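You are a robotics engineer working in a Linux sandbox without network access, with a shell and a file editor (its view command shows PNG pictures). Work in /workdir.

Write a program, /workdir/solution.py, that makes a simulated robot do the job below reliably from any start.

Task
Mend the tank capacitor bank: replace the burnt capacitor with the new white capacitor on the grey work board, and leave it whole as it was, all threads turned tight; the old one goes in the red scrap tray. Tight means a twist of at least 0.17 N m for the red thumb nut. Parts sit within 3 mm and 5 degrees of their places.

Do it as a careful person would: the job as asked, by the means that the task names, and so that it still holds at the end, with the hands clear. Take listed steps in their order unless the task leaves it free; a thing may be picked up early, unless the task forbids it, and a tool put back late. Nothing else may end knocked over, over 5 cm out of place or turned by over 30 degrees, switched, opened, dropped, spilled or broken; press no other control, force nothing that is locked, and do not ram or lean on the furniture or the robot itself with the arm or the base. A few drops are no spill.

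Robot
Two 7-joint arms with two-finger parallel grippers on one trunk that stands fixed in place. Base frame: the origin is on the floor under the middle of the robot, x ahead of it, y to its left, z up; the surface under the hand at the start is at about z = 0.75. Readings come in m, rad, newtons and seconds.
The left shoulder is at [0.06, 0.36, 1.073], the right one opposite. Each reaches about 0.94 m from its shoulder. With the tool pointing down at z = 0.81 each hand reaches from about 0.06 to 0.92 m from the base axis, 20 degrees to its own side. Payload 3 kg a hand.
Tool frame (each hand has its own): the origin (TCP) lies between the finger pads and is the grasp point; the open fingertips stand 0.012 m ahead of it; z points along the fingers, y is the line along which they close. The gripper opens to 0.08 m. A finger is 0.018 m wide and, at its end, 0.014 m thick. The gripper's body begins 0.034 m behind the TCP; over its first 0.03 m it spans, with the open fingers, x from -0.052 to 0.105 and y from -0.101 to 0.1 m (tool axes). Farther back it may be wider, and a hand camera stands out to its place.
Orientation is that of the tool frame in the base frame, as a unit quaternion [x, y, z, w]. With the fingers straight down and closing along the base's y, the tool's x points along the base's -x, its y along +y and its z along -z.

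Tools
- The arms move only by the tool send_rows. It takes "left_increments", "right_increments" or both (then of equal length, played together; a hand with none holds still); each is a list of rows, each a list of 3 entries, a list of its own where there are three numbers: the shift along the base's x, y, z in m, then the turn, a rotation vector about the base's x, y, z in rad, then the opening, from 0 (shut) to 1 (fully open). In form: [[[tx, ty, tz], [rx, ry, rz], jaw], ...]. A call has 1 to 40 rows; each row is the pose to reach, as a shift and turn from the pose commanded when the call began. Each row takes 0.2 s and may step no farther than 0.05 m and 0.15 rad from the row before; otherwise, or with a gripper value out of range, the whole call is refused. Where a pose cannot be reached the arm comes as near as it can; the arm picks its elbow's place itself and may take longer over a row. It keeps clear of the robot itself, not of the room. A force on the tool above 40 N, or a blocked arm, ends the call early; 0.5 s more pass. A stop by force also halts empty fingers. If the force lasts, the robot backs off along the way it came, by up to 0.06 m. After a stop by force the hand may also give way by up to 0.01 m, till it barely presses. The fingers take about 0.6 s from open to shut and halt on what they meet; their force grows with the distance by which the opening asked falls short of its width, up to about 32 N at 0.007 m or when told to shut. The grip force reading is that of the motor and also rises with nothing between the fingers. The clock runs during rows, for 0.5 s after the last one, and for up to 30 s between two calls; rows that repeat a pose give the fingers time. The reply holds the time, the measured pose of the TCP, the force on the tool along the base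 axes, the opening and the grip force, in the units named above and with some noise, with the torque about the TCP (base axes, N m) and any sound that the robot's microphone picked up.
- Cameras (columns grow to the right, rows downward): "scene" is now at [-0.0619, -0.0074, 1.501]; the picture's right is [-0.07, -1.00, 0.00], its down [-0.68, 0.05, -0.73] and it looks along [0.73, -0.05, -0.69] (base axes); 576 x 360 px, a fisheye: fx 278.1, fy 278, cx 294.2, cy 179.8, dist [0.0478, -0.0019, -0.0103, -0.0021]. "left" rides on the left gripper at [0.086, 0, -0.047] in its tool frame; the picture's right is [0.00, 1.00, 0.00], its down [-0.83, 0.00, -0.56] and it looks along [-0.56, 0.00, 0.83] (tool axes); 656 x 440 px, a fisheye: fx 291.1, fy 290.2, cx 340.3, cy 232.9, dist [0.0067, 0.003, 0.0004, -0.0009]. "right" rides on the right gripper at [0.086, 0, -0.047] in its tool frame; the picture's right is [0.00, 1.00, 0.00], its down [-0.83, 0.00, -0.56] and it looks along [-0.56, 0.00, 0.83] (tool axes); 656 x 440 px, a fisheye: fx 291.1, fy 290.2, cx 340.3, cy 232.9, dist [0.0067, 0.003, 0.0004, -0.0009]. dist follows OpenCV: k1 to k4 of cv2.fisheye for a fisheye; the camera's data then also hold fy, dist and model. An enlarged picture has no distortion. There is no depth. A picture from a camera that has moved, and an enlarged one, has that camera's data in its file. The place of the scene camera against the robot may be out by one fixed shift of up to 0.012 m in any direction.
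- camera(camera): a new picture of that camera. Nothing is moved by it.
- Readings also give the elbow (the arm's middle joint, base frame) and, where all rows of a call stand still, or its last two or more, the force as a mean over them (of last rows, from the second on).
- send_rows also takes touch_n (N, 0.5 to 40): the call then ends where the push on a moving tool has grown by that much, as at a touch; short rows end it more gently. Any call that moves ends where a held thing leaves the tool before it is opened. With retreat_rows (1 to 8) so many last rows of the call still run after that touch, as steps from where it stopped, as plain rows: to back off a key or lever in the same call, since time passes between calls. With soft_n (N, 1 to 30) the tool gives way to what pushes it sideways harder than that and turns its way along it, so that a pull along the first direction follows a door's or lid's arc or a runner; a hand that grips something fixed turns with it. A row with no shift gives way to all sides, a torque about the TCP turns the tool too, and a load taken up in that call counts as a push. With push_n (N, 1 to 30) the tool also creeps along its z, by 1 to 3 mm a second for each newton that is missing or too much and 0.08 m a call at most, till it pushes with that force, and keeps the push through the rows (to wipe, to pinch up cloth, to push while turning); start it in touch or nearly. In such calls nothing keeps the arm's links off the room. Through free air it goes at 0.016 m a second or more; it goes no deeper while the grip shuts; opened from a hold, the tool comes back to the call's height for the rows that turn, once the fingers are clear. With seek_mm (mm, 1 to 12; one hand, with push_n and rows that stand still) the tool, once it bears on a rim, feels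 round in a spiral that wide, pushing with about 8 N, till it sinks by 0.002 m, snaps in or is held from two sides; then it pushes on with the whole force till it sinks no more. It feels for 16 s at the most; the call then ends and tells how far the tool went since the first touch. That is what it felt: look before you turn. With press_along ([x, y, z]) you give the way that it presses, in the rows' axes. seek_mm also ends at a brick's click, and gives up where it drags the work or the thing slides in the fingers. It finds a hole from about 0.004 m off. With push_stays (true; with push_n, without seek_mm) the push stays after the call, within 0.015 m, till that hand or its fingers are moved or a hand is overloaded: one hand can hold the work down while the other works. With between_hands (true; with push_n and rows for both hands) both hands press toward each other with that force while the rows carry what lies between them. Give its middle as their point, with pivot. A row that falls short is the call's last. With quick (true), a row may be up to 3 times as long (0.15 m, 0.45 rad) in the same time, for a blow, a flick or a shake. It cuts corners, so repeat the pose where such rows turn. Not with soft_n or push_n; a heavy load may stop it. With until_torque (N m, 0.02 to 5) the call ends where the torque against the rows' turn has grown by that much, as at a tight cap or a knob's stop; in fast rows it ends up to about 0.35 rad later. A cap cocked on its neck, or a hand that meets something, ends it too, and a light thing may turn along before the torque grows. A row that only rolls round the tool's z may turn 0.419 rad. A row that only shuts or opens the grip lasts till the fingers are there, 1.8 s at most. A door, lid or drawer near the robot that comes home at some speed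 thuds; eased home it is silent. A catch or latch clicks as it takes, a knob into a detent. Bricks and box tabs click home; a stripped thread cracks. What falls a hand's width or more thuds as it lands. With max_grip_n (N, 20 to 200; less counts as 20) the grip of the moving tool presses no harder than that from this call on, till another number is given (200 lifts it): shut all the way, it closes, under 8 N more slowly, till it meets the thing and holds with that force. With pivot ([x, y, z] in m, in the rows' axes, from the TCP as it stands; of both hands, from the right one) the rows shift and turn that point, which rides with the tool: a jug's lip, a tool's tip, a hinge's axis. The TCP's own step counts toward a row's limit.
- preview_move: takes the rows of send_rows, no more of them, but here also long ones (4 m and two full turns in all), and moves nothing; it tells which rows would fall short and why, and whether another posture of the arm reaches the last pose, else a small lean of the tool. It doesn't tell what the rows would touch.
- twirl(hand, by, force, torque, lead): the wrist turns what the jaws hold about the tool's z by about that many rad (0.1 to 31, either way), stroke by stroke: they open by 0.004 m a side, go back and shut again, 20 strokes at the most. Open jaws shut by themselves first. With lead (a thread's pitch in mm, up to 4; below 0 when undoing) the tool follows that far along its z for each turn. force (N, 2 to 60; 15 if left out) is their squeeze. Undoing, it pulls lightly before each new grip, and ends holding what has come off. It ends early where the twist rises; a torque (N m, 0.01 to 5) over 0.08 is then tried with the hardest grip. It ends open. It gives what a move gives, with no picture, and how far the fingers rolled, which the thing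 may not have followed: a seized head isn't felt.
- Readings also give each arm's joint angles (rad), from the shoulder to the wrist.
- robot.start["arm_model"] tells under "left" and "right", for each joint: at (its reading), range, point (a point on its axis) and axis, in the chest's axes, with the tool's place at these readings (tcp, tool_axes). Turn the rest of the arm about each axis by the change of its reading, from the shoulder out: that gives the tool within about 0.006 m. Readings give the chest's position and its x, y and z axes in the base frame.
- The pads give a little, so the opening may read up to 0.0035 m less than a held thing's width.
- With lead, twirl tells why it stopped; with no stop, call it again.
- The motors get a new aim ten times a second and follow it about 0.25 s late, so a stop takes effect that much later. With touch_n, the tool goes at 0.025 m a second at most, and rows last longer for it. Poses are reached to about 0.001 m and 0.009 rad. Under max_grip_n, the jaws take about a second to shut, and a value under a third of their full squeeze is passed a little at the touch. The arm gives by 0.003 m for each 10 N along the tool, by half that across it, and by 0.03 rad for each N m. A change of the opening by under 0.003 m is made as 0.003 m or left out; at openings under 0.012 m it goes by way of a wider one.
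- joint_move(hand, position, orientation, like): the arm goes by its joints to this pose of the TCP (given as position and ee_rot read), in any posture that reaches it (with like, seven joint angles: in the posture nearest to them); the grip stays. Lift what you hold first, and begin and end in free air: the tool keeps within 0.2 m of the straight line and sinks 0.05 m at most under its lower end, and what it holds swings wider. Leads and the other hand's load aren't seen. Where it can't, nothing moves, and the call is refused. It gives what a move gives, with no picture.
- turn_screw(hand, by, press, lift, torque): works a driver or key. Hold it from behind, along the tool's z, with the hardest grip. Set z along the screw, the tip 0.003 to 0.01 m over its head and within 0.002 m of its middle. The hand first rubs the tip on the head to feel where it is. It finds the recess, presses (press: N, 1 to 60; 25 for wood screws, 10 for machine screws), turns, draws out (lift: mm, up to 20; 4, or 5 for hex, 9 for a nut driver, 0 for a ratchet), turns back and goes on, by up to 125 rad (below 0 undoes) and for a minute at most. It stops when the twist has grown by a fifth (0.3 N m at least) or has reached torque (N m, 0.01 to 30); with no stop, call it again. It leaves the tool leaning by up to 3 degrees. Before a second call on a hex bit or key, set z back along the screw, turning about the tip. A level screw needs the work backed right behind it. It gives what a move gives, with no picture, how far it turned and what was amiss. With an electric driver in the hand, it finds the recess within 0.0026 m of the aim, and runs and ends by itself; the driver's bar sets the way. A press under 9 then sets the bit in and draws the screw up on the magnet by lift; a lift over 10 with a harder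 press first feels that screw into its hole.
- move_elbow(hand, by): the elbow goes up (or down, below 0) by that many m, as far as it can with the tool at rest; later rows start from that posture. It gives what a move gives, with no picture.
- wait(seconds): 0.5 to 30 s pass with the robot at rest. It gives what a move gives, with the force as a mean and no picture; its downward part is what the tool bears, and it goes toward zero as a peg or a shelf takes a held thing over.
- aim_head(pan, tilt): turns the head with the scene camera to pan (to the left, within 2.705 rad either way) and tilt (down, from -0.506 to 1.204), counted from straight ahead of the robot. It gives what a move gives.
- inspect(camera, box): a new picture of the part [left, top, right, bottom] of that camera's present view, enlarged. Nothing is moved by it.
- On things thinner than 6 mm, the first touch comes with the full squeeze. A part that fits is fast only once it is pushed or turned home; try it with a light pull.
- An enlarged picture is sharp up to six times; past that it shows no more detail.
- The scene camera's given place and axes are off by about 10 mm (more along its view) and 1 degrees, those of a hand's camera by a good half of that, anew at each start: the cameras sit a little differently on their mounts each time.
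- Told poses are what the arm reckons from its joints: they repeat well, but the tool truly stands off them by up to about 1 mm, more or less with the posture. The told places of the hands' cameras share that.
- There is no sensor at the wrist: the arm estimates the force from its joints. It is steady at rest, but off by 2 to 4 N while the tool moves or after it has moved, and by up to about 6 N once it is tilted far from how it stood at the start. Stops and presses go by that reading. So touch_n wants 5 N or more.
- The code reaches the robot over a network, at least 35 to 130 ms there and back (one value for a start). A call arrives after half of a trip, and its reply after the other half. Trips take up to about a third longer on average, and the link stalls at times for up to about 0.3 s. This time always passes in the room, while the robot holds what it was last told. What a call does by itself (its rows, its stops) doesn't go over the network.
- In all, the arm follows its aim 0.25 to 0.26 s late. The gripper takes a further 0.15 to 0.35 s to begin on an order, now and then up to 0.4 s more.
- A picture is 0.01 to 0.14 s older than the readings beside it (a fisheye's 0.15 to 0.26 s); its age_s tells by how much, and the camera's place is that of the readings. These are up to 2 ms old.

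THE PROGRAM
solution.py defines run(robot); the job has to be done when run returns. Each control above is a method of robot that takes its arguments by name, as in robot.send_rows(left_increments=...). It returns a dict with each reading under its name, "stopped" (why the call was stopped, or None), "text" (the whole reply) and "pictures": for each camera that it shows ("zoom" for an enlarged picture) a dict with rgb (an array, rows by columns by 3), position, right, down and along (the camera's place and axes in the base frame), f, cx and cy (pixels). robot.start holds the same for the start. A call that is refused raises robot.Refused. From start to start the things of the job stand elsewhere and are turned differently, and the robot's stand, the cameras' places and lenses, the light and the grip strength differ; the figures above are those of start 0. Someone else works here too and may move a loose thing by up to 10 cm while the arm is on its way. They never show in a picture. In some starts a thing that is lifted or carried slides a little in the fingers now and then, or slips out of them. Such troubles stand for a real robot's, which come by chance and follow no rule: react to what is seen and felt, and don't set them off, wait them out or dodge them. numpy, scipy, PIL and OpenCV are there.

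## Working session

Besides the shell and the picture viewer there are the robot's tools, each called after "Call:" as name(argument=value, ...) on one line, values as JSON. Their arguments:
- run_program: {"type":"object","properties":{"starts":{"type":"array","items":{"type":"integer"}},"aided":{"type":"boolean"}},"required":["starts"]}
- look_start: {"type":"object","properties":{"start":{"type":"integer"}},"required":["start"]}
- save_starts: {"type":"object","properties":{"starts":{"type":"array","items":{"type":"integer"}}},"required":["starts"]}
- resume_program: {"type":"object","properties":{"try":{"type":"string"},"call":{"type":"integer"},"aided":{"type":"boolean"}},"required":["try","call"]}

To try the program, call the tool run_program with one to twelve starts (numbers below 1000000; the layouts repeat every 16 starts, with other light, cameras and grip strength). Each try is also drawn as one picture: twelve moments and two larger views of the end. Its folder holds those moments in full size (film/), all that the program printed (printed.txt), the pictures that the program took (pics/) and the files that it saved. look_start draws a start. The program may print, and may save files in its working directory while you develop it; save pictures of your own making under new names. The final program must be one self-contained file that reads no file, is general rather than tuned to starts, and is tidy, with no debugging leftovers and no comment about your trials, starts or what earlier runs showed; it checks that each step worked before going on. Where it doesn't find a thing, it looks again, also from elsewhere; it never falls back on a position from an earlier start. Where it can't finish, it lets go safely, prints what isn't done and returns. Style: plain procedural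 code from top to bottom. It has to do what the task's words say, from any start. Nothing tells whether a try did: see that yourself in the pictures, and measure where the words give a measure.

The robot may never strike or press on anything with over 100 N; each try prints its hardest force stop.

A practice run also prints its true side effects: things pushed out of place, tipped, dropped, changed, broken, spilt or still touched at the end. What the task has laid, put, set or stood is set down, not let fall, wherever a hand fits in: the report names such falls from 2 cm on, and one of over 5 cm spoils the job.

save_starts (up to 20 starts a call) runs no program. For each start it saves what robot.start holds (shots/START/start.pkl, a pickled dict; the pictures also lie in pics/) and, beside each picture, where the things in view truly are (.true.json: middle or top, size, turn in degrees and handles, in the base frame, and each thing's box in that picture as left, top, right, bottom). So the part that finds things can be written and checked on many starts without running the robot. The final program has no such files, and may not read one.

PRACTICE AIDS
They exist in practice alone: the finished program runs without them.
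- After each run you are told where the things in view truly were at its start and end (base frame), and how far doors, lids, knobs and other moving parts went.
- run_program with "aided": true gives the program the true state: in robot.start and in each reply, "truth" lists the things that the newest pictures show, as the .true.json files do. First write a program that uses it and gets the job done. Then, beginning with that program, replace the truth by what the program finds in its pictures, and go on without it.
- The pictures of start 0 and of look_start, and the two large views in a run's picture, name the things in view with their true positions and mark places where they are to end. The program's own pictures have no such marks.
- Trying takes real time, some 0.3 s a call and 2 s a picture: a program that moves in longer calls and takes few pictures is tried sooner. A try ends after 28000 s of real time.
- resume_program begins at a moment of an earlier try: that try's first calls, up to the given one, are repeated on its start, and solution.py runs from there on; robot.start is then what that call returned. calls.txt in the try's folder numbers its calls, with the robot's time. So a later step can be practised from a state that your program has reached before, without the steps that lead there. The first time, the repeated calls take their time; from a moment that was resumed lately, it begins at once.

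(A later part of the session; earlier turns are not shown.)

View /workdir/m.png

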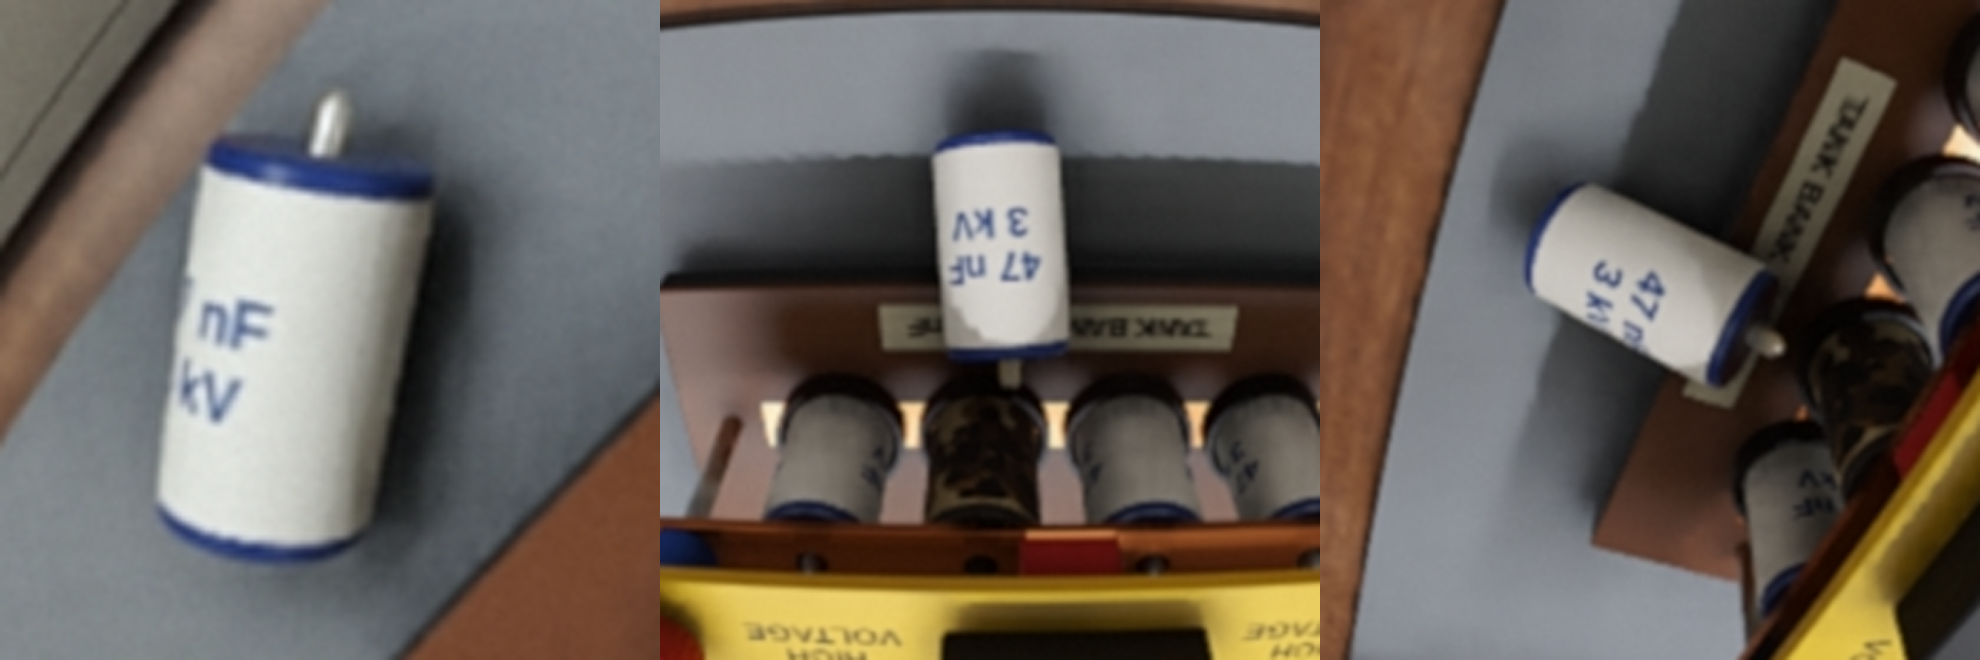

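```bash
cd /workdir && ls -la . src dev && wc -l src/*.py && cat src/a_model.py
```

```text
.:
total 5612
drwxr-xr-x  9 agent agent    4096 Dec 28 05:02 .
drwxr-xr-x 22 root  root     4096 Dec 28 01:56 ..
drwxr-xr-x  2 agent agent    4096 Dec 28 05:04 __pycache__
drwxr-xr-x  2 agent agent    4096 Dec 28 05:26 dev
-rw-r--r--  1 agent agent  884417 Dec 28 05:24 m.png
-rw-r--r--  1 agent agent 2727706 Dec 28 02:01 m1.png
-rw-r--r--  1 agent agent 2081823 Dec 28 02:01 m2.png
drwxr-xr-x  2 agent agent    4096 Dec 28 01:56 pics
drwxr-xr-x 47 agent agent    4096 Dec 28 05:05 runs
drwxr-xr-x 18 agent agent    4096 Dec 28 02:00 shots
-rw-r--r--  1 agent agent    6100 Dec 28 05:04 solution.py
drwxr-xr-x  2 agent agent    4096 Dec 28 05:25 src
drwxr-xr-x  3 agent agent    4096 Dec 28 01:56 start0
-rw-r--r--  1 agent agent     511 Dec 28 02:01 summ.py

dev:
total 132
drwxr-xr-x 2 agent agent 4096 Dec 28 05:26 .
drwxr-xr-x 9 agent agent 4096 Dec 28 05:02 ..
-rw-r--r-- 1 agent agent 1602 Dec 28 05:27 cal.pkl
-rw-r--r-- 1 agent agent 1023 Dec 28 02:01 e1.py
-rw-r--r-- 1 agent agent  567 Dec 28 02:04 e2.py
-rw-r--r-- 1 agent agent  612 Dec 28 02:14 e3.py
-rw-r--r-- 1 agent agent 1568 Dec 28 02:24 e4.py
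-rw-r--r-- 1 agent agent 7472 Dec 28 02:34 e5.py
-rw-r--r-- 1 agent agent 2289 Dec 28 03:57 e6.py
-rw-r--r-- 1 agent agent 2520 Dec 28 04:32 e7.py
-rw-r--r-- 1 agent agent 2075 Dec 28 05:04 e8.py
-rw-r--r-- 1 agent agent 1484 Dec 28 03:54 lg.py
-rw-r--r-- 1 agent agent  525 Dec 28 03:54 lg2.py
-rw-r--r-- 1 agent agent 1157 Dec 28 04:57 lg3.py
-rw-r--r-- 1 agent agent 4025 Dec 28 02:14 lib.py
-rw-r--r-- 1 agent agent 1521 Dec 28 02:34 mock0.py
-rw-r--r-- 1 agent agent  489 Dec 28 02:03 mont.py
-rw-r--r-- 1 agent agent  840 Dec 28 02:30 ortho.py
-rw-r--r-- 1 agent agent  748 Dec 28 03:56 show.py
-rw-r--r-- 1 agent agent  765 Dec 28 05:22 t1.py
-rw-r--r-- 1 agent agent 1312 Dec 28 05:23 t2.py
-rw-r--r-- 1 agent agent  601 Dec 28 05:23 t3.py
-rw-r--r-- 1 agent agent 1905 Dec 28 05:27 t4.py
-rw-r--r-- 1 agent agent 1153 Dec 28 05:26 t5.py
-rw-r--r-- 1 agent agent 2128 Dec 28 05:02 t_cal.py
-rw-r--r-- 1 agent agent 2330 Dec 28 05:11 t_over.py
-rw-r--r-- 1 agent agent 4121 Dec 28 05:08 t_shape.py
-rw-r--r-- 1 agent agent 2816 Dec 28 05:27 tv.py
-rw-r--r-- 1 agent agent 1382 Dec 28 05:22 tv_cal.py
-rw-r--r-- 1 agent agent 5214 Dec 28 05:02 v0.py

src:
total 48
drwxr-xr-x 2 agent agent  4096 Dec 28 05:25 .
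drwxr-xr-x 9 agent agent  4096 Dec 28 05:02 ..
-rw-r--r-- 1 agent agent 10166 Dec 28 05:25 a_model.py
-rw-r--r-- 1 agent agent 12141 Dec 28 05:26 b_see.py
-rw-r--r-- 1 agent agent  5327 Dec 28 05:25 c_move.py
-rw-r--r-- 1 agent agent  5698 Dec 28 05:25 d_plan.py
  249 src/a_model.py
  238 src/b_see.py
  134 src/c_move.py
  118 src/d_plan.py
  739 total
"""Replaces the burnt capacitor of the tank capacitor bank, working with the left arm.

Every part is modelled as a few convex solids. Their outlines are fitted to the hand camera's
pictures, and grips, resting places and paths are planned on a height map of that model.
Poses are 4 x 4 matrices in the base frame. The bank and the board have x along their length,
y toward the robot and z = 0 on top of the board.
"""
from functools import lru_cache
from itertools import islice, product

import cv2
import numpy as np
from numpy.linalg import inv, norm
from scipy.spatial.transform import Rotation

UP = np.array([0.0, 0.0, 1.0])
FINGERS_DOWN = np.diag([-1.0, 1.0, -1.0])
LEFT_SHOULDER = np.array([0.06, 0.36, 1.073])
RIGHT_HAND_REST = np.array([0.42, -0.36, 1.10])
WRIST_SWEEP = 5.4          # how far the wrist can roll, rad
FULL_OPENING = 0.08
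FINGER_ROOM = 0.012        # how much wider than a part the fingers open
TABLE_HEIGHT = 0.75
MAP_CORNER = np.array([0.0, -0.8])
MAP_CELLS = (1600, 1400)   # rows along y and columns along x, a millimetre each

BOARD_THICKNESS = 0.006
STUDS = (-0.084, 0.084)
CUPS = (-0.054, -0.018, 0.018, 0.054)
CAPACITOR_SEAT, BAR_SEAT, SLEEVE_SEAT, GUARD_SEAT, NUT_SEAT = 0.014, 0.060, 0.063, 0.081, 0.0848
THREAD_LENGTH = 0.006
THREAD_PITCH = 0.001
NUT_TORQUE = 0.23          # with a margin over the 0.17 N m asked for

SEEN = 0.5                 # share of an outline that has to be found in a picture
ON_SURFACE = (0.01, 0.01, 0, 0, 0, 0.2)
ANYHOW = (0.01, 0.01, 0.01, 0.3, 0.3, 0.3)
IN_FINGERS = (0.002, 0, 0.005, 0, 0.1, 0)
ALONG_STUD = (0.0002, 0.0002, 0.01, 0, 0, 0)
CAMERA_PLAY = (0.01, 0.01, 0.02, 0.02, 0.02, 0.02)

world = {}


class Unfinished(Exception):
    """The job cannot go on."""


class Slipped(Exception):
    """The held part has left the fingers."""


# ---------------------------------------------------------------- geometry

def pose(position=(0, 0, 0), turn=(0, 0, 0)):
    result = np.eye(4)
    result[:3, :3] = Rotation.from_rotvec(turn).as_matrix()
    result[:3, 3] = position
    return result


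def carry(frame, points):
    return np.asarray(points) @ frame[:3, :3].T + frame[:3, 3]


def nudged(frame, shift=(0, 0, 0), turn=(0, 0, 0)):
    """The pose shifted along the base axes and turned about its own origin."""
    result = pose(frame[:3, 3] + shift, turn)
    result[:3, :3] = result[:3, :3] @ frame[:3, :3]
    return result


def at_height(frame, height):
    return nudged(frame, UP * (height - frame[2, 3]))


def turn_between(start, goal):
    return Rotation.from_matrix(goal[:3, :3] @ start[:3, :3].T).as_rotvec()


def distance(first, second):
    return norm(first[:3, 3] - second[:3, 3])


def yaw_of(frame):
    return np.arctan2(frame[1, 0], frame[0, 0])


def lean_of(frame):
    return np.arccos(np.clip(frame[2, 2], -1, 1))


def wrap(angle):
    return (angle + np.pi) % (2 * np.pi) - np.pi


def unit(vectors):
    return vectors / np.maximum(norm(vectors, axis=-1, keepdims=True), 1e-12)


def ramp(value, zero, one):
    return np.clip((value - zero) / (one - zero), 0, 1)


# ---------------------------------------------------------------- the parts

def prism(plan, low, high, colour=None, hollow=False):
    """An upright convex solid: its planes, points along its edges and points that fill it."""
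    bottom, top = (np.c_[plan, np.full(len(plan), height)] for height in (low, high))
    sides = unit(np.cross(np.roll(top, -1, 0) - top, UP))
    points, ways, faces = [], [], []
    for i, side in enumerate(sides):
        j = (i + 1) % len(sides)
        for start, end, other in ((top[i], top[j], UP), (bottom[i], bottom[j], -UP),
                                  (bottom[i], top[i], sides[i - 1])):
            count = int(np.clip(np.ceil(norm(end - start) / 0.003), 1, 50))
            points += [start + (end - start) * (k + 0.5) / count for k in range(count)]
            ways += [unit(end - start)] * count
            faces += [(side, other)] * count
    normals = np.vstack([sides, UP, -UP])
    offsets = np.r_[(sides * top).sum(1), high, -low]
    spans = [np.linspace(a, b, int((b - a) / 0.005) + 2)
             for a, b in zip(np.min(plan, 0), np.max(plan, 0))]
    grid = np.stack(np.meshgrid(*spans, np.linspace(low, high, 3)), -1).reshape(-1, 3)
    corners = np.vstack([bottom, top])
    bulk = np.vstack([corners, grid[(grid @ normals.T < offsets + 1e-6).all(1)]])
    return dict(points=np.array(points), ways=np.array(ways), faces=np.array(faces), bulk=bulk,
                normals=normals, offsets=offsets, corners=corners, colour=colour, hollow=hollow)


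def disc(diameter, low, high, colour=None, x=0.0):
    angles = np.arange(24) * np.pi / 12
    radius = 0.503 * diameter
    return prism(np.c_[x + radius * np.cos(angles), radius * np.sin(angles)], low, high, colour)


def block(xs, ys, low, high, **looks):
    (left, right), (near, far) = sorted(xs), sorted(ys)
    return prism([(left, near), (right, near), (right, far), (left, far)], low, high, **looks)


def slab(length, width, low, high, **looks):
    return block((-length / 2, length / 2), (-width / 2, width / 2), low, high, **looks)


def shape(*solids, slop=0.0012, **handling):
    """A kind of thing. Its first solid is the one by whose colour it is searched for.

    slop is how far its true outline may lie off the model. A part that is handled has the width
    and the top of its grip, a place on the board's frame to be parked near, and its form.
    """
    filled = [solid for solid in solids if not solid["hollow"]]
    return dict(handling, slop=slop, filled=filled,
                marks=[solid for solid in solids if solid["colour"]],
                bulk=np.vstack([solid["bulk"] for solid in filled]),
                normals=np.vstack([solid["normals"] for solid in filled]),
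                offsets=np.concatenate([solid["offsets"] for solid in filled]),
                firsts=np.cumsum([0] + [len(solid["offsets"]) for solid in filled[:-1]]))


NUT = shape(disc(0.0244, 0.0038, 0.013, "red"), disc(0.012, 0, 0.0038),
            width=0.0244, top=0.013, parking=(0.13, 0.077), form="disc")
SLEEVE = shape(disc(0.018, 0, 0.018, "blue"),
               width=0.018, top=0.018, parking=(0.0, 0.077), form="roller")
CAPACITOR = shape(disc(0.026, 0.0435, 0.046, "blue"), disc(0.0255, 0, 0.0435, "any"),
                  disc(0.0045, 0.046, 0.053, "any"),
                  width=0.026, top=0.046, parking=(-0.12, 0.077), form="roller")
BURNT = shape(disc(0.026, 0, 0.046, "dark"), disc(0.005, 0.046, 0.053),
              width=0.026, top=0.046, parking=(-0.12, 0.077), form="roller")
BAR = shape(slab(0.02, 0.02, 0.003, 0.017, colour="red"), slab(0.19, 0.02, 0, 0.003, colour="any"),
            width=0.02, top=0.017, parking=(0.0, 0.12), form="strip")
GUARD = shape(slab(0.196, 0.034, 0, 0.004, colour="yellow"), slab(0.05, 0.012, 0.004, 0.019),
              width=0.05, top=0.019, parking=(0.0, 0.157), form="strip")
BASE = shape(slab(0.196, 0.08, 0.0132, 0.0136, colour="brown"), slab(0.196, 0.08, 0, 0.0132),
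             *[disc(0.006, 0.0136, 0.099, x=x) for x in STUDS],
             *[disc(0.033, 0.0136, 0.020, x=x) for x in CUPS], form="strip")
TRAY = shape(slab(0.098, 0.098, 0, 0.028, colour="red", hollow=True), slab(0.1, 0.1, 0, 0.004),
             *[block((x, 0.88 * x), (-0.05, 0.05), 0, 0.028) for x in (-0.05, 0.05)],
             *[block((-0.05, 0.05), (y, 0.88 * y), 0, 0.028) for y in (-0.05, 0.05)],
             slop=0.003, form="box")
# The board comes with its two rails and with the room taken by the leaflet that leans behind it.
BOARD = shape(slab(0.64, 0.2, -BOARD_THICKNESS, 0, colour="grey"),
              *[block((x - 0.006, x + 0.006), (-0.078, 0.053), 0, 0.01) for x in (0.16, 0.26)],
              *[block((-0.35, 0.10), (-0.116 - 0.009 * k, -0.125 - 0.009 * k), 0, 0.0177 * (k + 1))
                for k in range(15)], slop=0.003)
HAND_BODY = block((-0.055, 0.108), (-0.103, 0.103), -0.15, -0.032)["bulk"]


@lru_cache(maxsize=None)
def fingers(millimetres):
    half = millimetres / 2000
    return shape(*[block((-side, side), (sign * (half + inner), sign * (half + outer)), low, high)
                   for sign in (1, -1)
                   for side, inner, outer, low, high in ((0.009, 0, 0.0145, -0.010, 0.012),
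                                                         (0.011, 0.004, 0.036, -0.034, -0.010))])


def add_thing(name, kind, place=None):
    """Enters a thing in the model. Its place is a seat (x, z) on the bank, a word, or None."""
    thing = dict(name=name, shape=kind, place=place, pose=None)
    world["things"].append(thing)
    return thing


def is_seat(place):
    return isinstance(place, tuple)


def seat_pose(seat):
    return world["base"]["pose"] @ pose((seat[0], 0, seat[1]))


def seated():
    return [thing for thing in world["things"] if is_seat(thing["place"])]


def set_bank(base_pose):
    world["base"]["pose"] = base_pose
    for thing in seated():
        thing["pose"] = seat_pose(thing["place"])


def others(*things):
    """All things of known pose but the given ones."""
    names = [thing["name"] for thing in things if thing]
    return [thing for thing in world["things"]
            if thing["pose"] is not None and thing["name"] not in names]


def relief(things):
    """A height map of the table with these things on it, each a little wider than it is."""
    heights = np.full(MAP_CELLS, world["table"], np.float32)
    solids = [carry(thing["pose"], solid["corners"])
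              for thing in things for solid in thing["shape"]["filled"]]
    for corners in sorted(solids, key=lambda corners: corners[:, 2].max()):
        cells = np.rint((corners[:, :2] - MAP_CORNER) * 1000).astype(np.int32)
        cv2.fillConvexPoly(heights, cv2.convexHull(cells), float(corners[:, 2].max()))
    return cv2.dilate(heights, np.ones((3, 3), np.uint8))


def floor_under(points, heights):
    cells = np.rint((points[..., :2] - MAP_CORNER) * 1000).astype(int)
    return heights[cells[..., 1].clip(0, MAP_CELLS[0] - 1), cells[..., 0].clip(0, MAP_CELLS[1] - 1)]


def clearance(points, heights):
    return (points[:, 2] - floor_under(points, heights)).min()
```

```bash
cd /workdir && cat src/b_see.py
```

```text
# ---------------------------------------------------------------- seeing

def prepared(picture, hand=None):
    """A picture with balanced colours; one of the left hand's has that hand's pose with it."""
    picture = dict(picture, hand=hand, image=(picture["rgb"] * world["gain"]).astype(np.float32))
    correct_camera(picture)
    return picture


def correct_camera(picture):
    """Sets the camera's place and axes, allowing for how it really sits on the hand."""
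    turn = picture["hand"]["pose"][:3, :3] if picture["hand"] else np.zeros((3, 3))
    told = np.array([picture["right"], picture["down"], picture["along"]]).T
    picture["eye"] = picture["position"] + turn @ world["mount"][:3]
    picture["axes"] = Rotation.from_rotvec(turn @ world["mount"][3:]).as_matrix() @ told


def take_picture():
    opening = round(world["reading"]["left_opening"] * 1000)
    picture = world["robot"].camera(camera="left")["pictures"]["left"]
    return prepared(picture, dict(pose=tool(), shape=fingers(opening)))


def project(picture, points):
    x, y, z = np.moveaxis((points - picture["eye"]) @ picture["axes"], -1, 0)
    radius = np.maximum(np.hypot(x, y), 1e-9)
    angle = np.arctan2(radius, z)
    scale = angle * np.polyval([*picture["dist"][::-1], 1], angle ** 2) / radius
    return np.stack([picture["cx"] + picture["f"] * x * scale,
                     picture["cy"] + picture["fy"] * y * scale], -1).astype(np.float32)


def sample(picture, image, points):
    return cv2.remap(image, project(picture, points), None, cv2.INTER_LINEAR)


def in_view(picture, points):
    rows, columns = picture["image"].shape[:2]
    pixels = project(picture, points)
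    rays = unit(points - picture["eye"])
    inside = (pixels > 4).all(-1) & (pixels < (columns - 5, rows - 5)).all(-1)
    inside &= rays @ picture["axes"][:, 2] > np.cos(1.08)
    if picture["hand"]:
        inside &= rays @ picture["hand"]["pose"][:3, 2] > np.cos(1.22)
    return inside


def unhidden(picture, points, things):
    """Which points are in view with none of these things, and no finger, in front of them."""
    free = in_view(picture, points)
    nearly_there = 1 - 0.003 / norm(points - picture["eye"], axis=1, keepdims=True)
    for thing in things + ([picture["hand"]] if picture["hand"] else []):
        kind, frame = thing["shape"], inv(thing["pose"])
        eye = carry(frame, picture["eye"])
        slopes = (carry(frame, points) - eye) @ kind["normals"].T + 1e-12
        crossings = (kind["offsets"] - kind["normals"] @ eye) / slopes
        enter = np.maximum.reduceat(np.where(slopes < 0, crossings, 0), kind["firsts"], axis=1)
        leave = np.minimum.reduceat(np.where(slopes > 0, crossings, 1), kind["firsts"], axis=1)
        free &= ~(enter < np.minimum(leave, nearly_there)).any(1)
    return free


def likeness(rgb, colour):
    """How much these balanced pixels look like the named colour, from 0 to 1."""
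    red, green, blue = np.moveaxis(rgb, -1, 0)
    level = rgb.max(-1)
    saturation = (level - rgb.min(-1)) / (level + 0.03)
    if colour == "dark":
        return ramp(rgb.mean(-1), 0.27, 0.17) * ramp(red - 2.5 * green, 0.05, 0.0)
    if colour == "grey":
        return ramp(saturation, 0.2, 0.1) * ramp(level, 0.2, 0.3)
    hue = np.degrees(np.arctan2(1.732 * (green - blue), 2 * red - green - blue))
    middle, span, pale, full = {"red": (0, 10, 0.25, 0.4), "yellow": (51, 12, 0.35, 0.5),
                                "blue": (-132, 28, 0.14, 0.26), "brown": (14, 22, 0.12, 0.25)}[colour]
    return ramp(np.abs(hue - middle), span + 5, span - 2) * ramp(saturation, pale, full)


def outline(solid, frame, eye):
    """Points on a solid's silhouette as seen from the eye, with the outward direction at each."""
    sights = solid["points"] - carry(inv(frame), eye)
    facing = (solid["faces"] * sights[:, None]).sum(-1) < 0
    rim = facing[:, 0] != facing[:, 1]
    outward = unit(np.cross(solid["ways"][rim], sights[rim]))
    outward *= np.sign((outward * solid["faces"][rim].sum(1)).sum(1, keepdims=True))
    return carry(frame, solid["points"][rim]), outward @ frame[:3, :3].T


def edge_offsets(picture, points, outward, colour, reach):
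    """How far outward of each point the colour ends in the picture; NaN where no edge is in reach."""
    blur = 4
    step = norm(points - picture["eye"], axis=1) / picture["f"] / 2
    count = int(reach / np.median(step)) + blur + 2
    offsets = np.arange(-count, count + 1) * step[:, None]
    rgb = sample(picture, picture["image"], points[:, None] + outward[:, None] * offsets[..., None])
    offsets = offsets[:, blur:-blur]
    tint = rgb if colour in ("any", "dark") else rgb - rgb.mean(-1, keepdims=True)
    score = np.sqrt(norm(tint[:, :-2 * blur] - tint[:, 2 * blur:], axis=-1))
    score *= 1 - 0.5 * (offsets / offsets[:, -1:]) ** 2
    if colour == "any":
        score *= 0.5
    else:
        like = likeness(rgb, colour)
        score *= like[:, :-2 * blur] * (1.15 - like[:, 2 * blur:])
    each, best = np.arange(len(points)), score.argmax(1)
    across = tint[each[:, None], best[:, None] + np.arange(2 * blur + 1)]
    jump = across[:, :1] - across[:, -1:]
    inner = ((across - across[:, -1:]) * jump).sum(-1) / np.maximum((jump ** 2).sum(-1), 1e-9)
    found = offsets[each, best] + (inner.clip(0, 1).sum(1) - 0.5 - blur) * step
    return np.where(score[each, best] > 0.15, found, np.nan)


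def edge_equations(group, pictures, reach, about):
    """Relates the edges found to small moves of the group and of the camera on the hand.

    Also gives the share of the visible outline that lies on an edge, or None if little shows.
    """
    rows, shares = [np.zeros((0, 13))], []
    centre, axes, things = about[:3, 3], about[:3, :3], others(*group) + group
    for picture, thing in product(pictures, group):
        matches = []
        for solid in thing["shape"]["marks"]:
            points, outward = outline(solid, thing["pose"], picture["eye"])
            free = unhidden(picture, points + 0.0007 * outward, things)
            if free.mean() < 0.25:
                break
            points, outward = points[free], outward[free]
            found = edge_offsets(picture, points, outward, solid["colour"], reach)
            rays, turn = points - picture["eye"], picture["hand"]["pose"][:3, :3]
            matches.append(np.mean(np.abs(found) < thing["shape"]["slop"] + 0.002 * norm(rays, axis=1)))
            row = np.c_[outward @ axes, np.cross(points - centre, outward) @ axes,
                        -outward @ turn, -np.cross(rays, outward) @ turn, found]
            rows.append(row[np.isfinite(found)] * (0.5 if solid["colour"] == "any" else 1))
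        if matches:
            shares.append(matches[0] * (0.6 + 0.4 * np.mean(matches[1:] or matches)))
    rows = np.vstack(rows)
    return rows[:, :12], rows[:, 12], np.mean(shares) if shares else None


def fit(group, pictures, freedom, reach=0.004, about=None, camera_play=np.zeros(6)):
    """Moves a rigid group of things until its outlines lie on the edges in the pictures.

    freedom holds the expected shifts and turns, along the base axes or those of the frame about;
    with camera_play the camera's seat on the hand is tuned as well. Returns the first thing's pose
    and the share of the outline that was found, which is None if the group is out of sight.
    """
    if about is None:
        middle = group[0]["shape"]["marks"][0]["corners"].mean(0)
        about = pose(carry(group[0]["pose"], middle))
    stiffness = (0.0003 / np.maximum(np.r_[freedom, camera_play], 1e-8)) ** 2
    moved = np.r_[np.zeros(6), world["mount"] * (np.array(camera_play) > 0)]
    finest = 1.25 * group[0]["shape"]["slop"]
    spans = np.geomspace(reach, finest, 2 + int(2 * np.log2(max(reach / finest, 1))))
    for span in [*spans, finest]:
        rows, offsets, share = edge_equations(group, pictures, span, about)
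        change = np.zeros(12)
        for _ in range(5):
            weighted = rows.T / (1 + ((offsets - rows @ change) / (span / 4)) ** 2)
            change = np.linalg.solve(weighted @ rows + np.diag(stiffness),
                                     weighted @ offsets - stiffness * moved)
        moved += change
        motion = about @ pose(change[:3], change[3:6]) @ inv(about)
        about = nudged(about, about[:3, :3] @ change[:3])
        group = [dict(thing, pose=motion @ thing["pose"]) for thing in group]
        if np.any(camera_play):
            world["mount"] = moved[6:].copy()
            for picture in pictures:
                correct_camera(picture)
    return group[0]["pose"], share


def is_seen(share):
    return share is not None and share >= SEEN


def patches(picture, thing, height):
    """Patches of the thing's colour that no other thing explains, taken to lie this far above
    whatever is beneath them. Each is its middle, its length and its direction."""
    mark, known, cell = thing["shape"]["marks"][0], others(thing), 0.002
    mask = cv2.GaussianBlur(likeness(picture["image"], mark["colour"]), (0, 0), 1.0)
    for other in known:
        for solid in other["shape"]["marks"]:
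            corners = carry(other["pose"], solid["corners"])
            if solid["colour"] == mark["colour"] and in_view(picture, corners).any():
                hull = cv2.convexHull(np.rint(project(picture, corners)).astype(np.int32))
                cv2.fillConvexPoly(mask, hull, 0)
                cv2.polylines(mask, [hull], True, 0, 5)
    xs, ys = np.meshgrid(np.arange(0.3, 1.1, cell), np.arange(-0.5, 0.6, cell))
    ground = np.dstack([xs, ys])
    points = np.dstack([ground, floor_under(ground, relief(known)) + height])
    shown = (sample(picture, mask, points) > 0.5) & in_view(picture, points)
    if world["board"]["pose"] is not None:
        shown &= carry(inv(world["board"]["pose"]), points)[..., 1] > -0.115
    count, labels, sizes, _ = cv2.connectedComponentsWithStats(
        cv2.morphologyEx(shown.astype(np.uint8), cv2.MORPH_CLOSE, np.ones((3, 3), np.uint8)))
    expected = np.ptp(mark["corners"][:, :2], axis=0).prod() / cell ** 2
    misfit = np.abs(np.log(sizes[:, cv2.CC_STAT_AREA] / expected))
    found = []
    for label in sorted(range(1, count), key=misfit.__getitem__):
        patch = points[labels == label]
        middle = np.r_[patch[:, :2].mean(0), np.median(patch[:, 2])]
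        if misfit[label] > 2.3 or len(found) == 6:
            break
        if unhidden(picture, middle[None], known)[0]:
            way = np.linalg.eigh(np.cov(patch[:, :2].T))[1][:, 1]
            found.append((middle, np.ptp(patch[:, :2] @ way), np.arctan2(way[1], way[0])))
    return found


def likely_poses(picture, thing, toppled):
    """Poses in which the thing would account for a patch of its colour."""
    kind = thing["shape"]
    middle = kind["marks"][0]["corners"].mean(0)
    yaw = 0 if thing["pose"] is None else yaw_of(thing["pose"])
    spins = {"strip": sorted(np.arange(-15, 16) * 0.1, key=abs),
             "box": np.arange(6) * np.pi / 12}.get(kind["form"], [0])
    ways = [(middle[2], [pose(turn=UP * (yaw + spin)) for spin in spins])]
    if toppled and kind["form"] == "roller":
        ways.append((kind["width"] / 2,
                     [pose(turn=UP * azimuth) @ pose(turn=(0, lean, 0))
                      for lean in toppled for azimuth in np.arange(12) * np.pi / 6]))
    for height, turns in ways:
        for (centre, _, _), turned in product(patches(picture, thing, height), turns):
            yield nudged(turned, centre - carry(turned, middle))


def search(thing, pictures, toppled=(), freedom=ON_SURFACE, near=None):
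    """The pose that explains the pictures best, or None. toppled lists the leans to try."""
    best, best_share = None, SEEN + 0.1
    for guess in likely_poses(pictures[0], thing, toppled):
        if near is None or distance(guess, near) < 0.07:
            found, share = fit([dict(thing, pose=guess)], pictures, freedom, reach=0.009)
            if share is not None and share > best_share:
                best, best_share = found, share
            if best_share > 0.85 and not toppled:
                break
    return best
```

```bash
cd /workdir && cat src/c_move.py src/d_plan.py
```

```text
# ---------------------------------------------------------------- moving

def tool(hand="left"):
    reading = world["reading"]
    return pose(reading[hand + "_position"], Rotation.from_quat(reading[hand + "_ee_rot"]).as_rotvec())


def hand_pose(position, heading, tilt=0.0, lean=0.0):
    """The tool looks down, its camera trailing the heading; a tilt lowers the camera's side."""
    result = pose(position)
    result[:3, :3] = Rotation.from_euler("ZYX", [heading, -tilt, lean]).as_matrix() @ FINGERS_DOWN
    return result


def middle_heading(frame):
    """The heading at which the wrist is in the middle of its range at this place."""
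    x, y, _ = frame[:3, 3] - LEFT_SHOULDER
    return np.arctan2(y, x) - 0.85


def hand_angles(frame):
    heading, pitch, lean = Rotation.from_matrix(frame[:3, :3] @ FINGERS_DOWN).as_euler("ZYX")
    middle = middle_heading(frame)
    return np.array([middle + wrap(heading - middle), -pitch, lean])


def working_heading():
    """The heading with the camera in front of the board, facing it."""
    return yaw_of(world["board"]["pose"]) - np.pi / 2


def reachable(frame):
    """Whether the wrist's roll and the arm's length allow this pose."""
    to_wrist = frame[:3, 3] - 0.207 * frame[:3, 2] - LEFT_SHOULDER
    along = to_wrist @ frame[:3, 2]
    across = norm(to_wrist - along * frame[:3, 2])
    roll_room = WRIST_SWEEP / 2 - abs(hand_angles(frame)[0] - middle_heading(frame))
    return np.hypot(along, across - 0.088) < 0.715 and roll_room > 0.5 * lean_of(frame @ pose(turn=(np.pi, 0, 0)))


def path(start, goal, step, turn_step=0.13):
    """Poses from start to goal along a straight line, the wrist staying within its range."""
    first, last = (np.r_[frame[:3, 3], hand_angles(frame)] for frame in (start, goal))
    count = int(max(norm((last - first)[:3]) / step, np.abs(last - first)[3:].sum() / turn_step)) + 1
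    return [hand_pose(between[:3], *between[3:]) for between in np.linspace(first, last, count + 1)[1:]]


def row(shift=(0, 0, 0), turn=(0, 0, 0)):
    return [[float(x) for x in shift], [float(x) for x in turn], world["opening"] / FULL_OPENING]


def send(rows, **options):
    """Plays rows on the left arm and tells whether they ran to their end."""
    reading = world["reading"] = world["robot"].send_rows(left_increments=rows, **options)
    held = world["held"]
    if held:
        held["pose"] = tool() @ held["grip"]
        if reading["left_opening"] < held["shape"]["width"] - 0.005:
            world["held"] = None
            raise Slipped(held["name"])
    return not reading["stopped"]


def follow(poses, **options):
    start = tool()
    for first in range(0, len(poses), 22):
        part = poses[first:first + 22]
        if not send([row(p[:3, 3] - start[:3, 3], turn_between(start, p)) for p in part], **options):
            return False
        start = part[-1]
    return True


def feel_along(height, force=7):
    """Goes straight up or down to this height and tells whether a touch stopped it sooner."""
    return not follow(path(tool(), at_height(tool(), height), 0.005), touch_n=force)


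def set_fingers(opening):
    world["opening"] = float(opening)
    send([row()])


def roll(angle):
    """Turns the downward hand about its own axis, anticlockwise as seen from above."""
    count = int(abs(angle) / 0.41) + 1
    return send([row(turn=UP * angle * (k + 1) / count) for k in range(count)])


def hand_points(opening):
    return np.vstack([HAND_BODY, fingers(round(opening * 1000))["bulk"]])


def free_height(poses):
    """The lowest height of the tool at which the hand and its load touch nothing at these poses."""
    held = world["held"]
    points = hand_points(world["reading"]["left_opening"])
    if held:
        points = np.vstack([points, carry(held["grip"], held["shape"]["bulk"])])
    heights = relief(others(held))
    return max(frame[2, 3] - clearance(carry(frame, points), heights) for frame in poses)


def above(goal, gap, lowest=0.0):
    return at_height(goal, max(free_height([goal]) + gap, goal[2, 3] + gap, lowest))


def travel(goal):
    """Goes to a pose in free air, over everything on the way, and comes to rest there."""
    for _ in range(3):
        start = tool()
        level = free_height([start] + path(start, goal, 0.01, 0.06)) + 0.013
        if distance(at_height(start, goal[2, 3]), goal) < 0.004 and norm(turn_between(start, goal)) < 0.04:
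            level = 0.0
        corners = [at_height(end, max(level, end[2, 3])) for end in (start, goal)]
        poses = []
        for begin, end in zip([start] + corners, corners + [goal]):
            if distance(begin, end) > 0.001 or norm(turn_between(begin, end)) > 0.01:
                poses += path(begin, end, 0.035) + [end]
        arrived = follow((poses or [goal]) + [goal])
        if arrived and distance(tool(), goal) < 0.003 and norm(turn_between(tool(), goal)) < 0.03:
            return
        if not arrived:
            feel_along(tool()[2, 3] + 0.03, force=15)
    raise Unfinished("the hand cannot get to where it is needed")


def rest_right_arm():
    shift = RIGHT_HAND_REST - tool("right")[:3, 3]
    count = int(norm(shift) / 0.045) + 1
    world["reading"] = world["robot"].send_rows(
        right_increments=[[(shift * (k + 1) / count).tolist(), [0, 0, 0], 1.0] for k in range(count)])


# ---------------------------------------------------------------- planning

def hand_fits(frame, kind, heights):
    """Whether the hand can be here, both open and shut on a part of this kind."""
    return (clearance(carry(frame, hand_points(kind["width"] + FINGER_ROOM)), heights) > 0.0012
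            and clearance(carry(frame, hand_points(kind["width"])), heights) > 0.0012
            and reachable(frame))


def arm_agrees(frame):
    """Asks the robot about a pose that leans so far that a joint's limit may forbid it."""
    if frame[2, 2] < -0.95:
        return True
    start = tool()
    rows = [row(p[:3, 3] - start[:3, 3], turn_between(start, p)) for p in path(start, frame, 0.1, 0.5)]
    return "fall short" not in world["robot"].preview_move(left_increments=rows)["text"]


def grasps(thing):
    """Tool poses that would hold the thing, the plainest and deepest first."""
    kind, frame = thing["shape"], thing["pose"]
    anchor = carry(frame, (0, 0, kind["top"] - 0.009))
    tilts, basis = (0, 0.08, -0.08, 0.15, -0.15, 0.22, -0.22, 0.3, -0.3, 0.38, -0.38), np.eye(4)
    if kind["form"] == "strip":
        headings, basis = (-np.pi / 2, np.pi / 2), frame
    elif lean_of(frame) < 0.1:
        headings = working_heading() + np.arange(24) * np.pi / 12
    else:
        headings = np.arctan2(frame[1, 2], frame[0, 2]) + np.array([0, np.pi])
        tilts = np.arange(-8, 7) * 0.1
    options = []
    for heading, tilt, back in product(headings, tilts, (0.005, 0.0075, 0.0102, 0.0128)):
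        grasp = basis @ hand_pose((0, 0, 0), heading, tilt)
        grasp[:3, 3] = anchor - back * grasp[:3, 2]
        aside = abs(wrap(yaw_of(grasp) + np.pi - working_heading()))
        options.append((0.15 * aside + abs(tilt) + 15 * back, grasp))
    return [grasp for _, grasp in sorted(options, key=lambda option: option[0])]


def resting_turns(thing, target):
    """Ways in which the thing may be turned when it is let go at the target."""
    frame, lean = thing["pose"], lean_of(thing["pose"])
    righting = unit(np.cross(frame[:3, 2], UP))
    leans_left = [0.0]
    if lean > 0.5 and not is_seat(target):
        leans_left = [0.0, 0.2, 0.4] if target == "standing" else [lean]
    for lean_left in leans_left:
        turned = nudged(frame, -frame[:3, 3], righting * (lean - lean_left))
        if thing["shape"]["form"] == "strip":
            owner = world["base"] if is_seat(target) else world["board"]
            spins = [yaw_of(owner["pose"]) - yaw_of(turned)]
        else:
            present = yaw_of(frame @ inv(thing["grip"])) + np.pi
            spins = working_heading() - present + np.array(sorted(range(-12, 12), key=abs)) * np.pi / 12
        yield [nudged(turned, turn=UP * spin) for spin in spins]


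def free_spots(thing, target, heights):
    """Points on a level, bare surface with room for the thing, the handiest first."""
    kind = thing["shape"]
    if target == "tray":
        steps = sorted(product((0, 0.018, -0.018), repeat=2), key=norm)
        return [carry(world["tray"]["pose"], (x, y, 0.004)) for x, y in steps]
    length, width = np.ptp(kind["bulk"][:, :2], axis=0) + 0.011
    if target != "parked":
        length = width = max(length, np.ptp(kind["bulk"][:, 2])) + 0.015
    footprint = np.array([(x, y, 0) for x in np.linspace(-length / 2, length / 2, int(length / 0.005) + 2)
                          for y in np.linspace(-width / 2, width / 2, int(width / 0.005) + 2)])
    grid = product(np.arange(-20, 14) * 0.016, (0.157, 0.138, 0.12, 0.077, 0.04, 0.0, -0.04, -0.077))
    spots = []
    for x, y in sorted(grid, key=lambda xy: norm(np.subtract(xy, kind["parking"]) * (1, 2))):
        points = carry(world["board"]["pose"], footprint + (x, y, 0))
        floors = floor_under(points, heights)
        if np.ptp(floors) < 0.001 and floors[0] < points[0, 2] + 0.001:
            spots.append(np.r_[points[:, :2].mean(0), floors[0]])
    return spots


def plan_release(thing, target, heights, spots=None):
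    """A tool pose at which the thing, held as it is, rests at the target; None if there is none."""
    kind, to_tool = thing["shape"], inv(thing["grip"])
    if spots is None:
        spots = target_spots(thing, target, heights)
    for turns in resting_turns(thing, target):
        body = carry(turns[0], kind["bulk"])[:, 2].min()
        if carry(turns[0] @ to_tool, hand_points(kind["width"]))[:, 2].min() < body + 0.0012:
            continue
        for spot, turned in product(spots, turns):
            middle = carry(turned, (0, 0, kind["top"] / 2))
            release = nudged(turned, spot - np.r_[middle[:2], body]) @ to_tool
            if hand_fits(release, kind, heights) and arm_agrees(release):
                return release
    return None


def target_spots(thing, target, heights):
    return [seat_pose(target)[:3, 3]] if is_seat(target) else free_spots(thing, target, heights)[::1][:60]


def plan_grasp(thing, target):
    """A tool pose at which the thing can be gripped and from which it can reach the target."""
    kind = thing["shape"]
    heights, with_it = relief(others(thing)), relief(others())
    spots, tried = target_spots(thing, target, heights), set()
    for grasp in grasps(thing):
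        grip = inv(grasp) @ thing["pose"]
        holding = tuple(np.round(grip[:3, 2:], 3).ravel())
        if holding in tried or not hand_fits(grasp, kind, heights):
            continue
        if clearance(carry(grasp, hand_points(kind["width"] + FINGER_ROOM)), with_it) < 0.0012:
            continue
        if plan_release(dict(thing, grip=grip), target, heights, spots) is None:
            tried.add(holding)
        elif arm_agrees(grasp):
            return grasp
    return None
```

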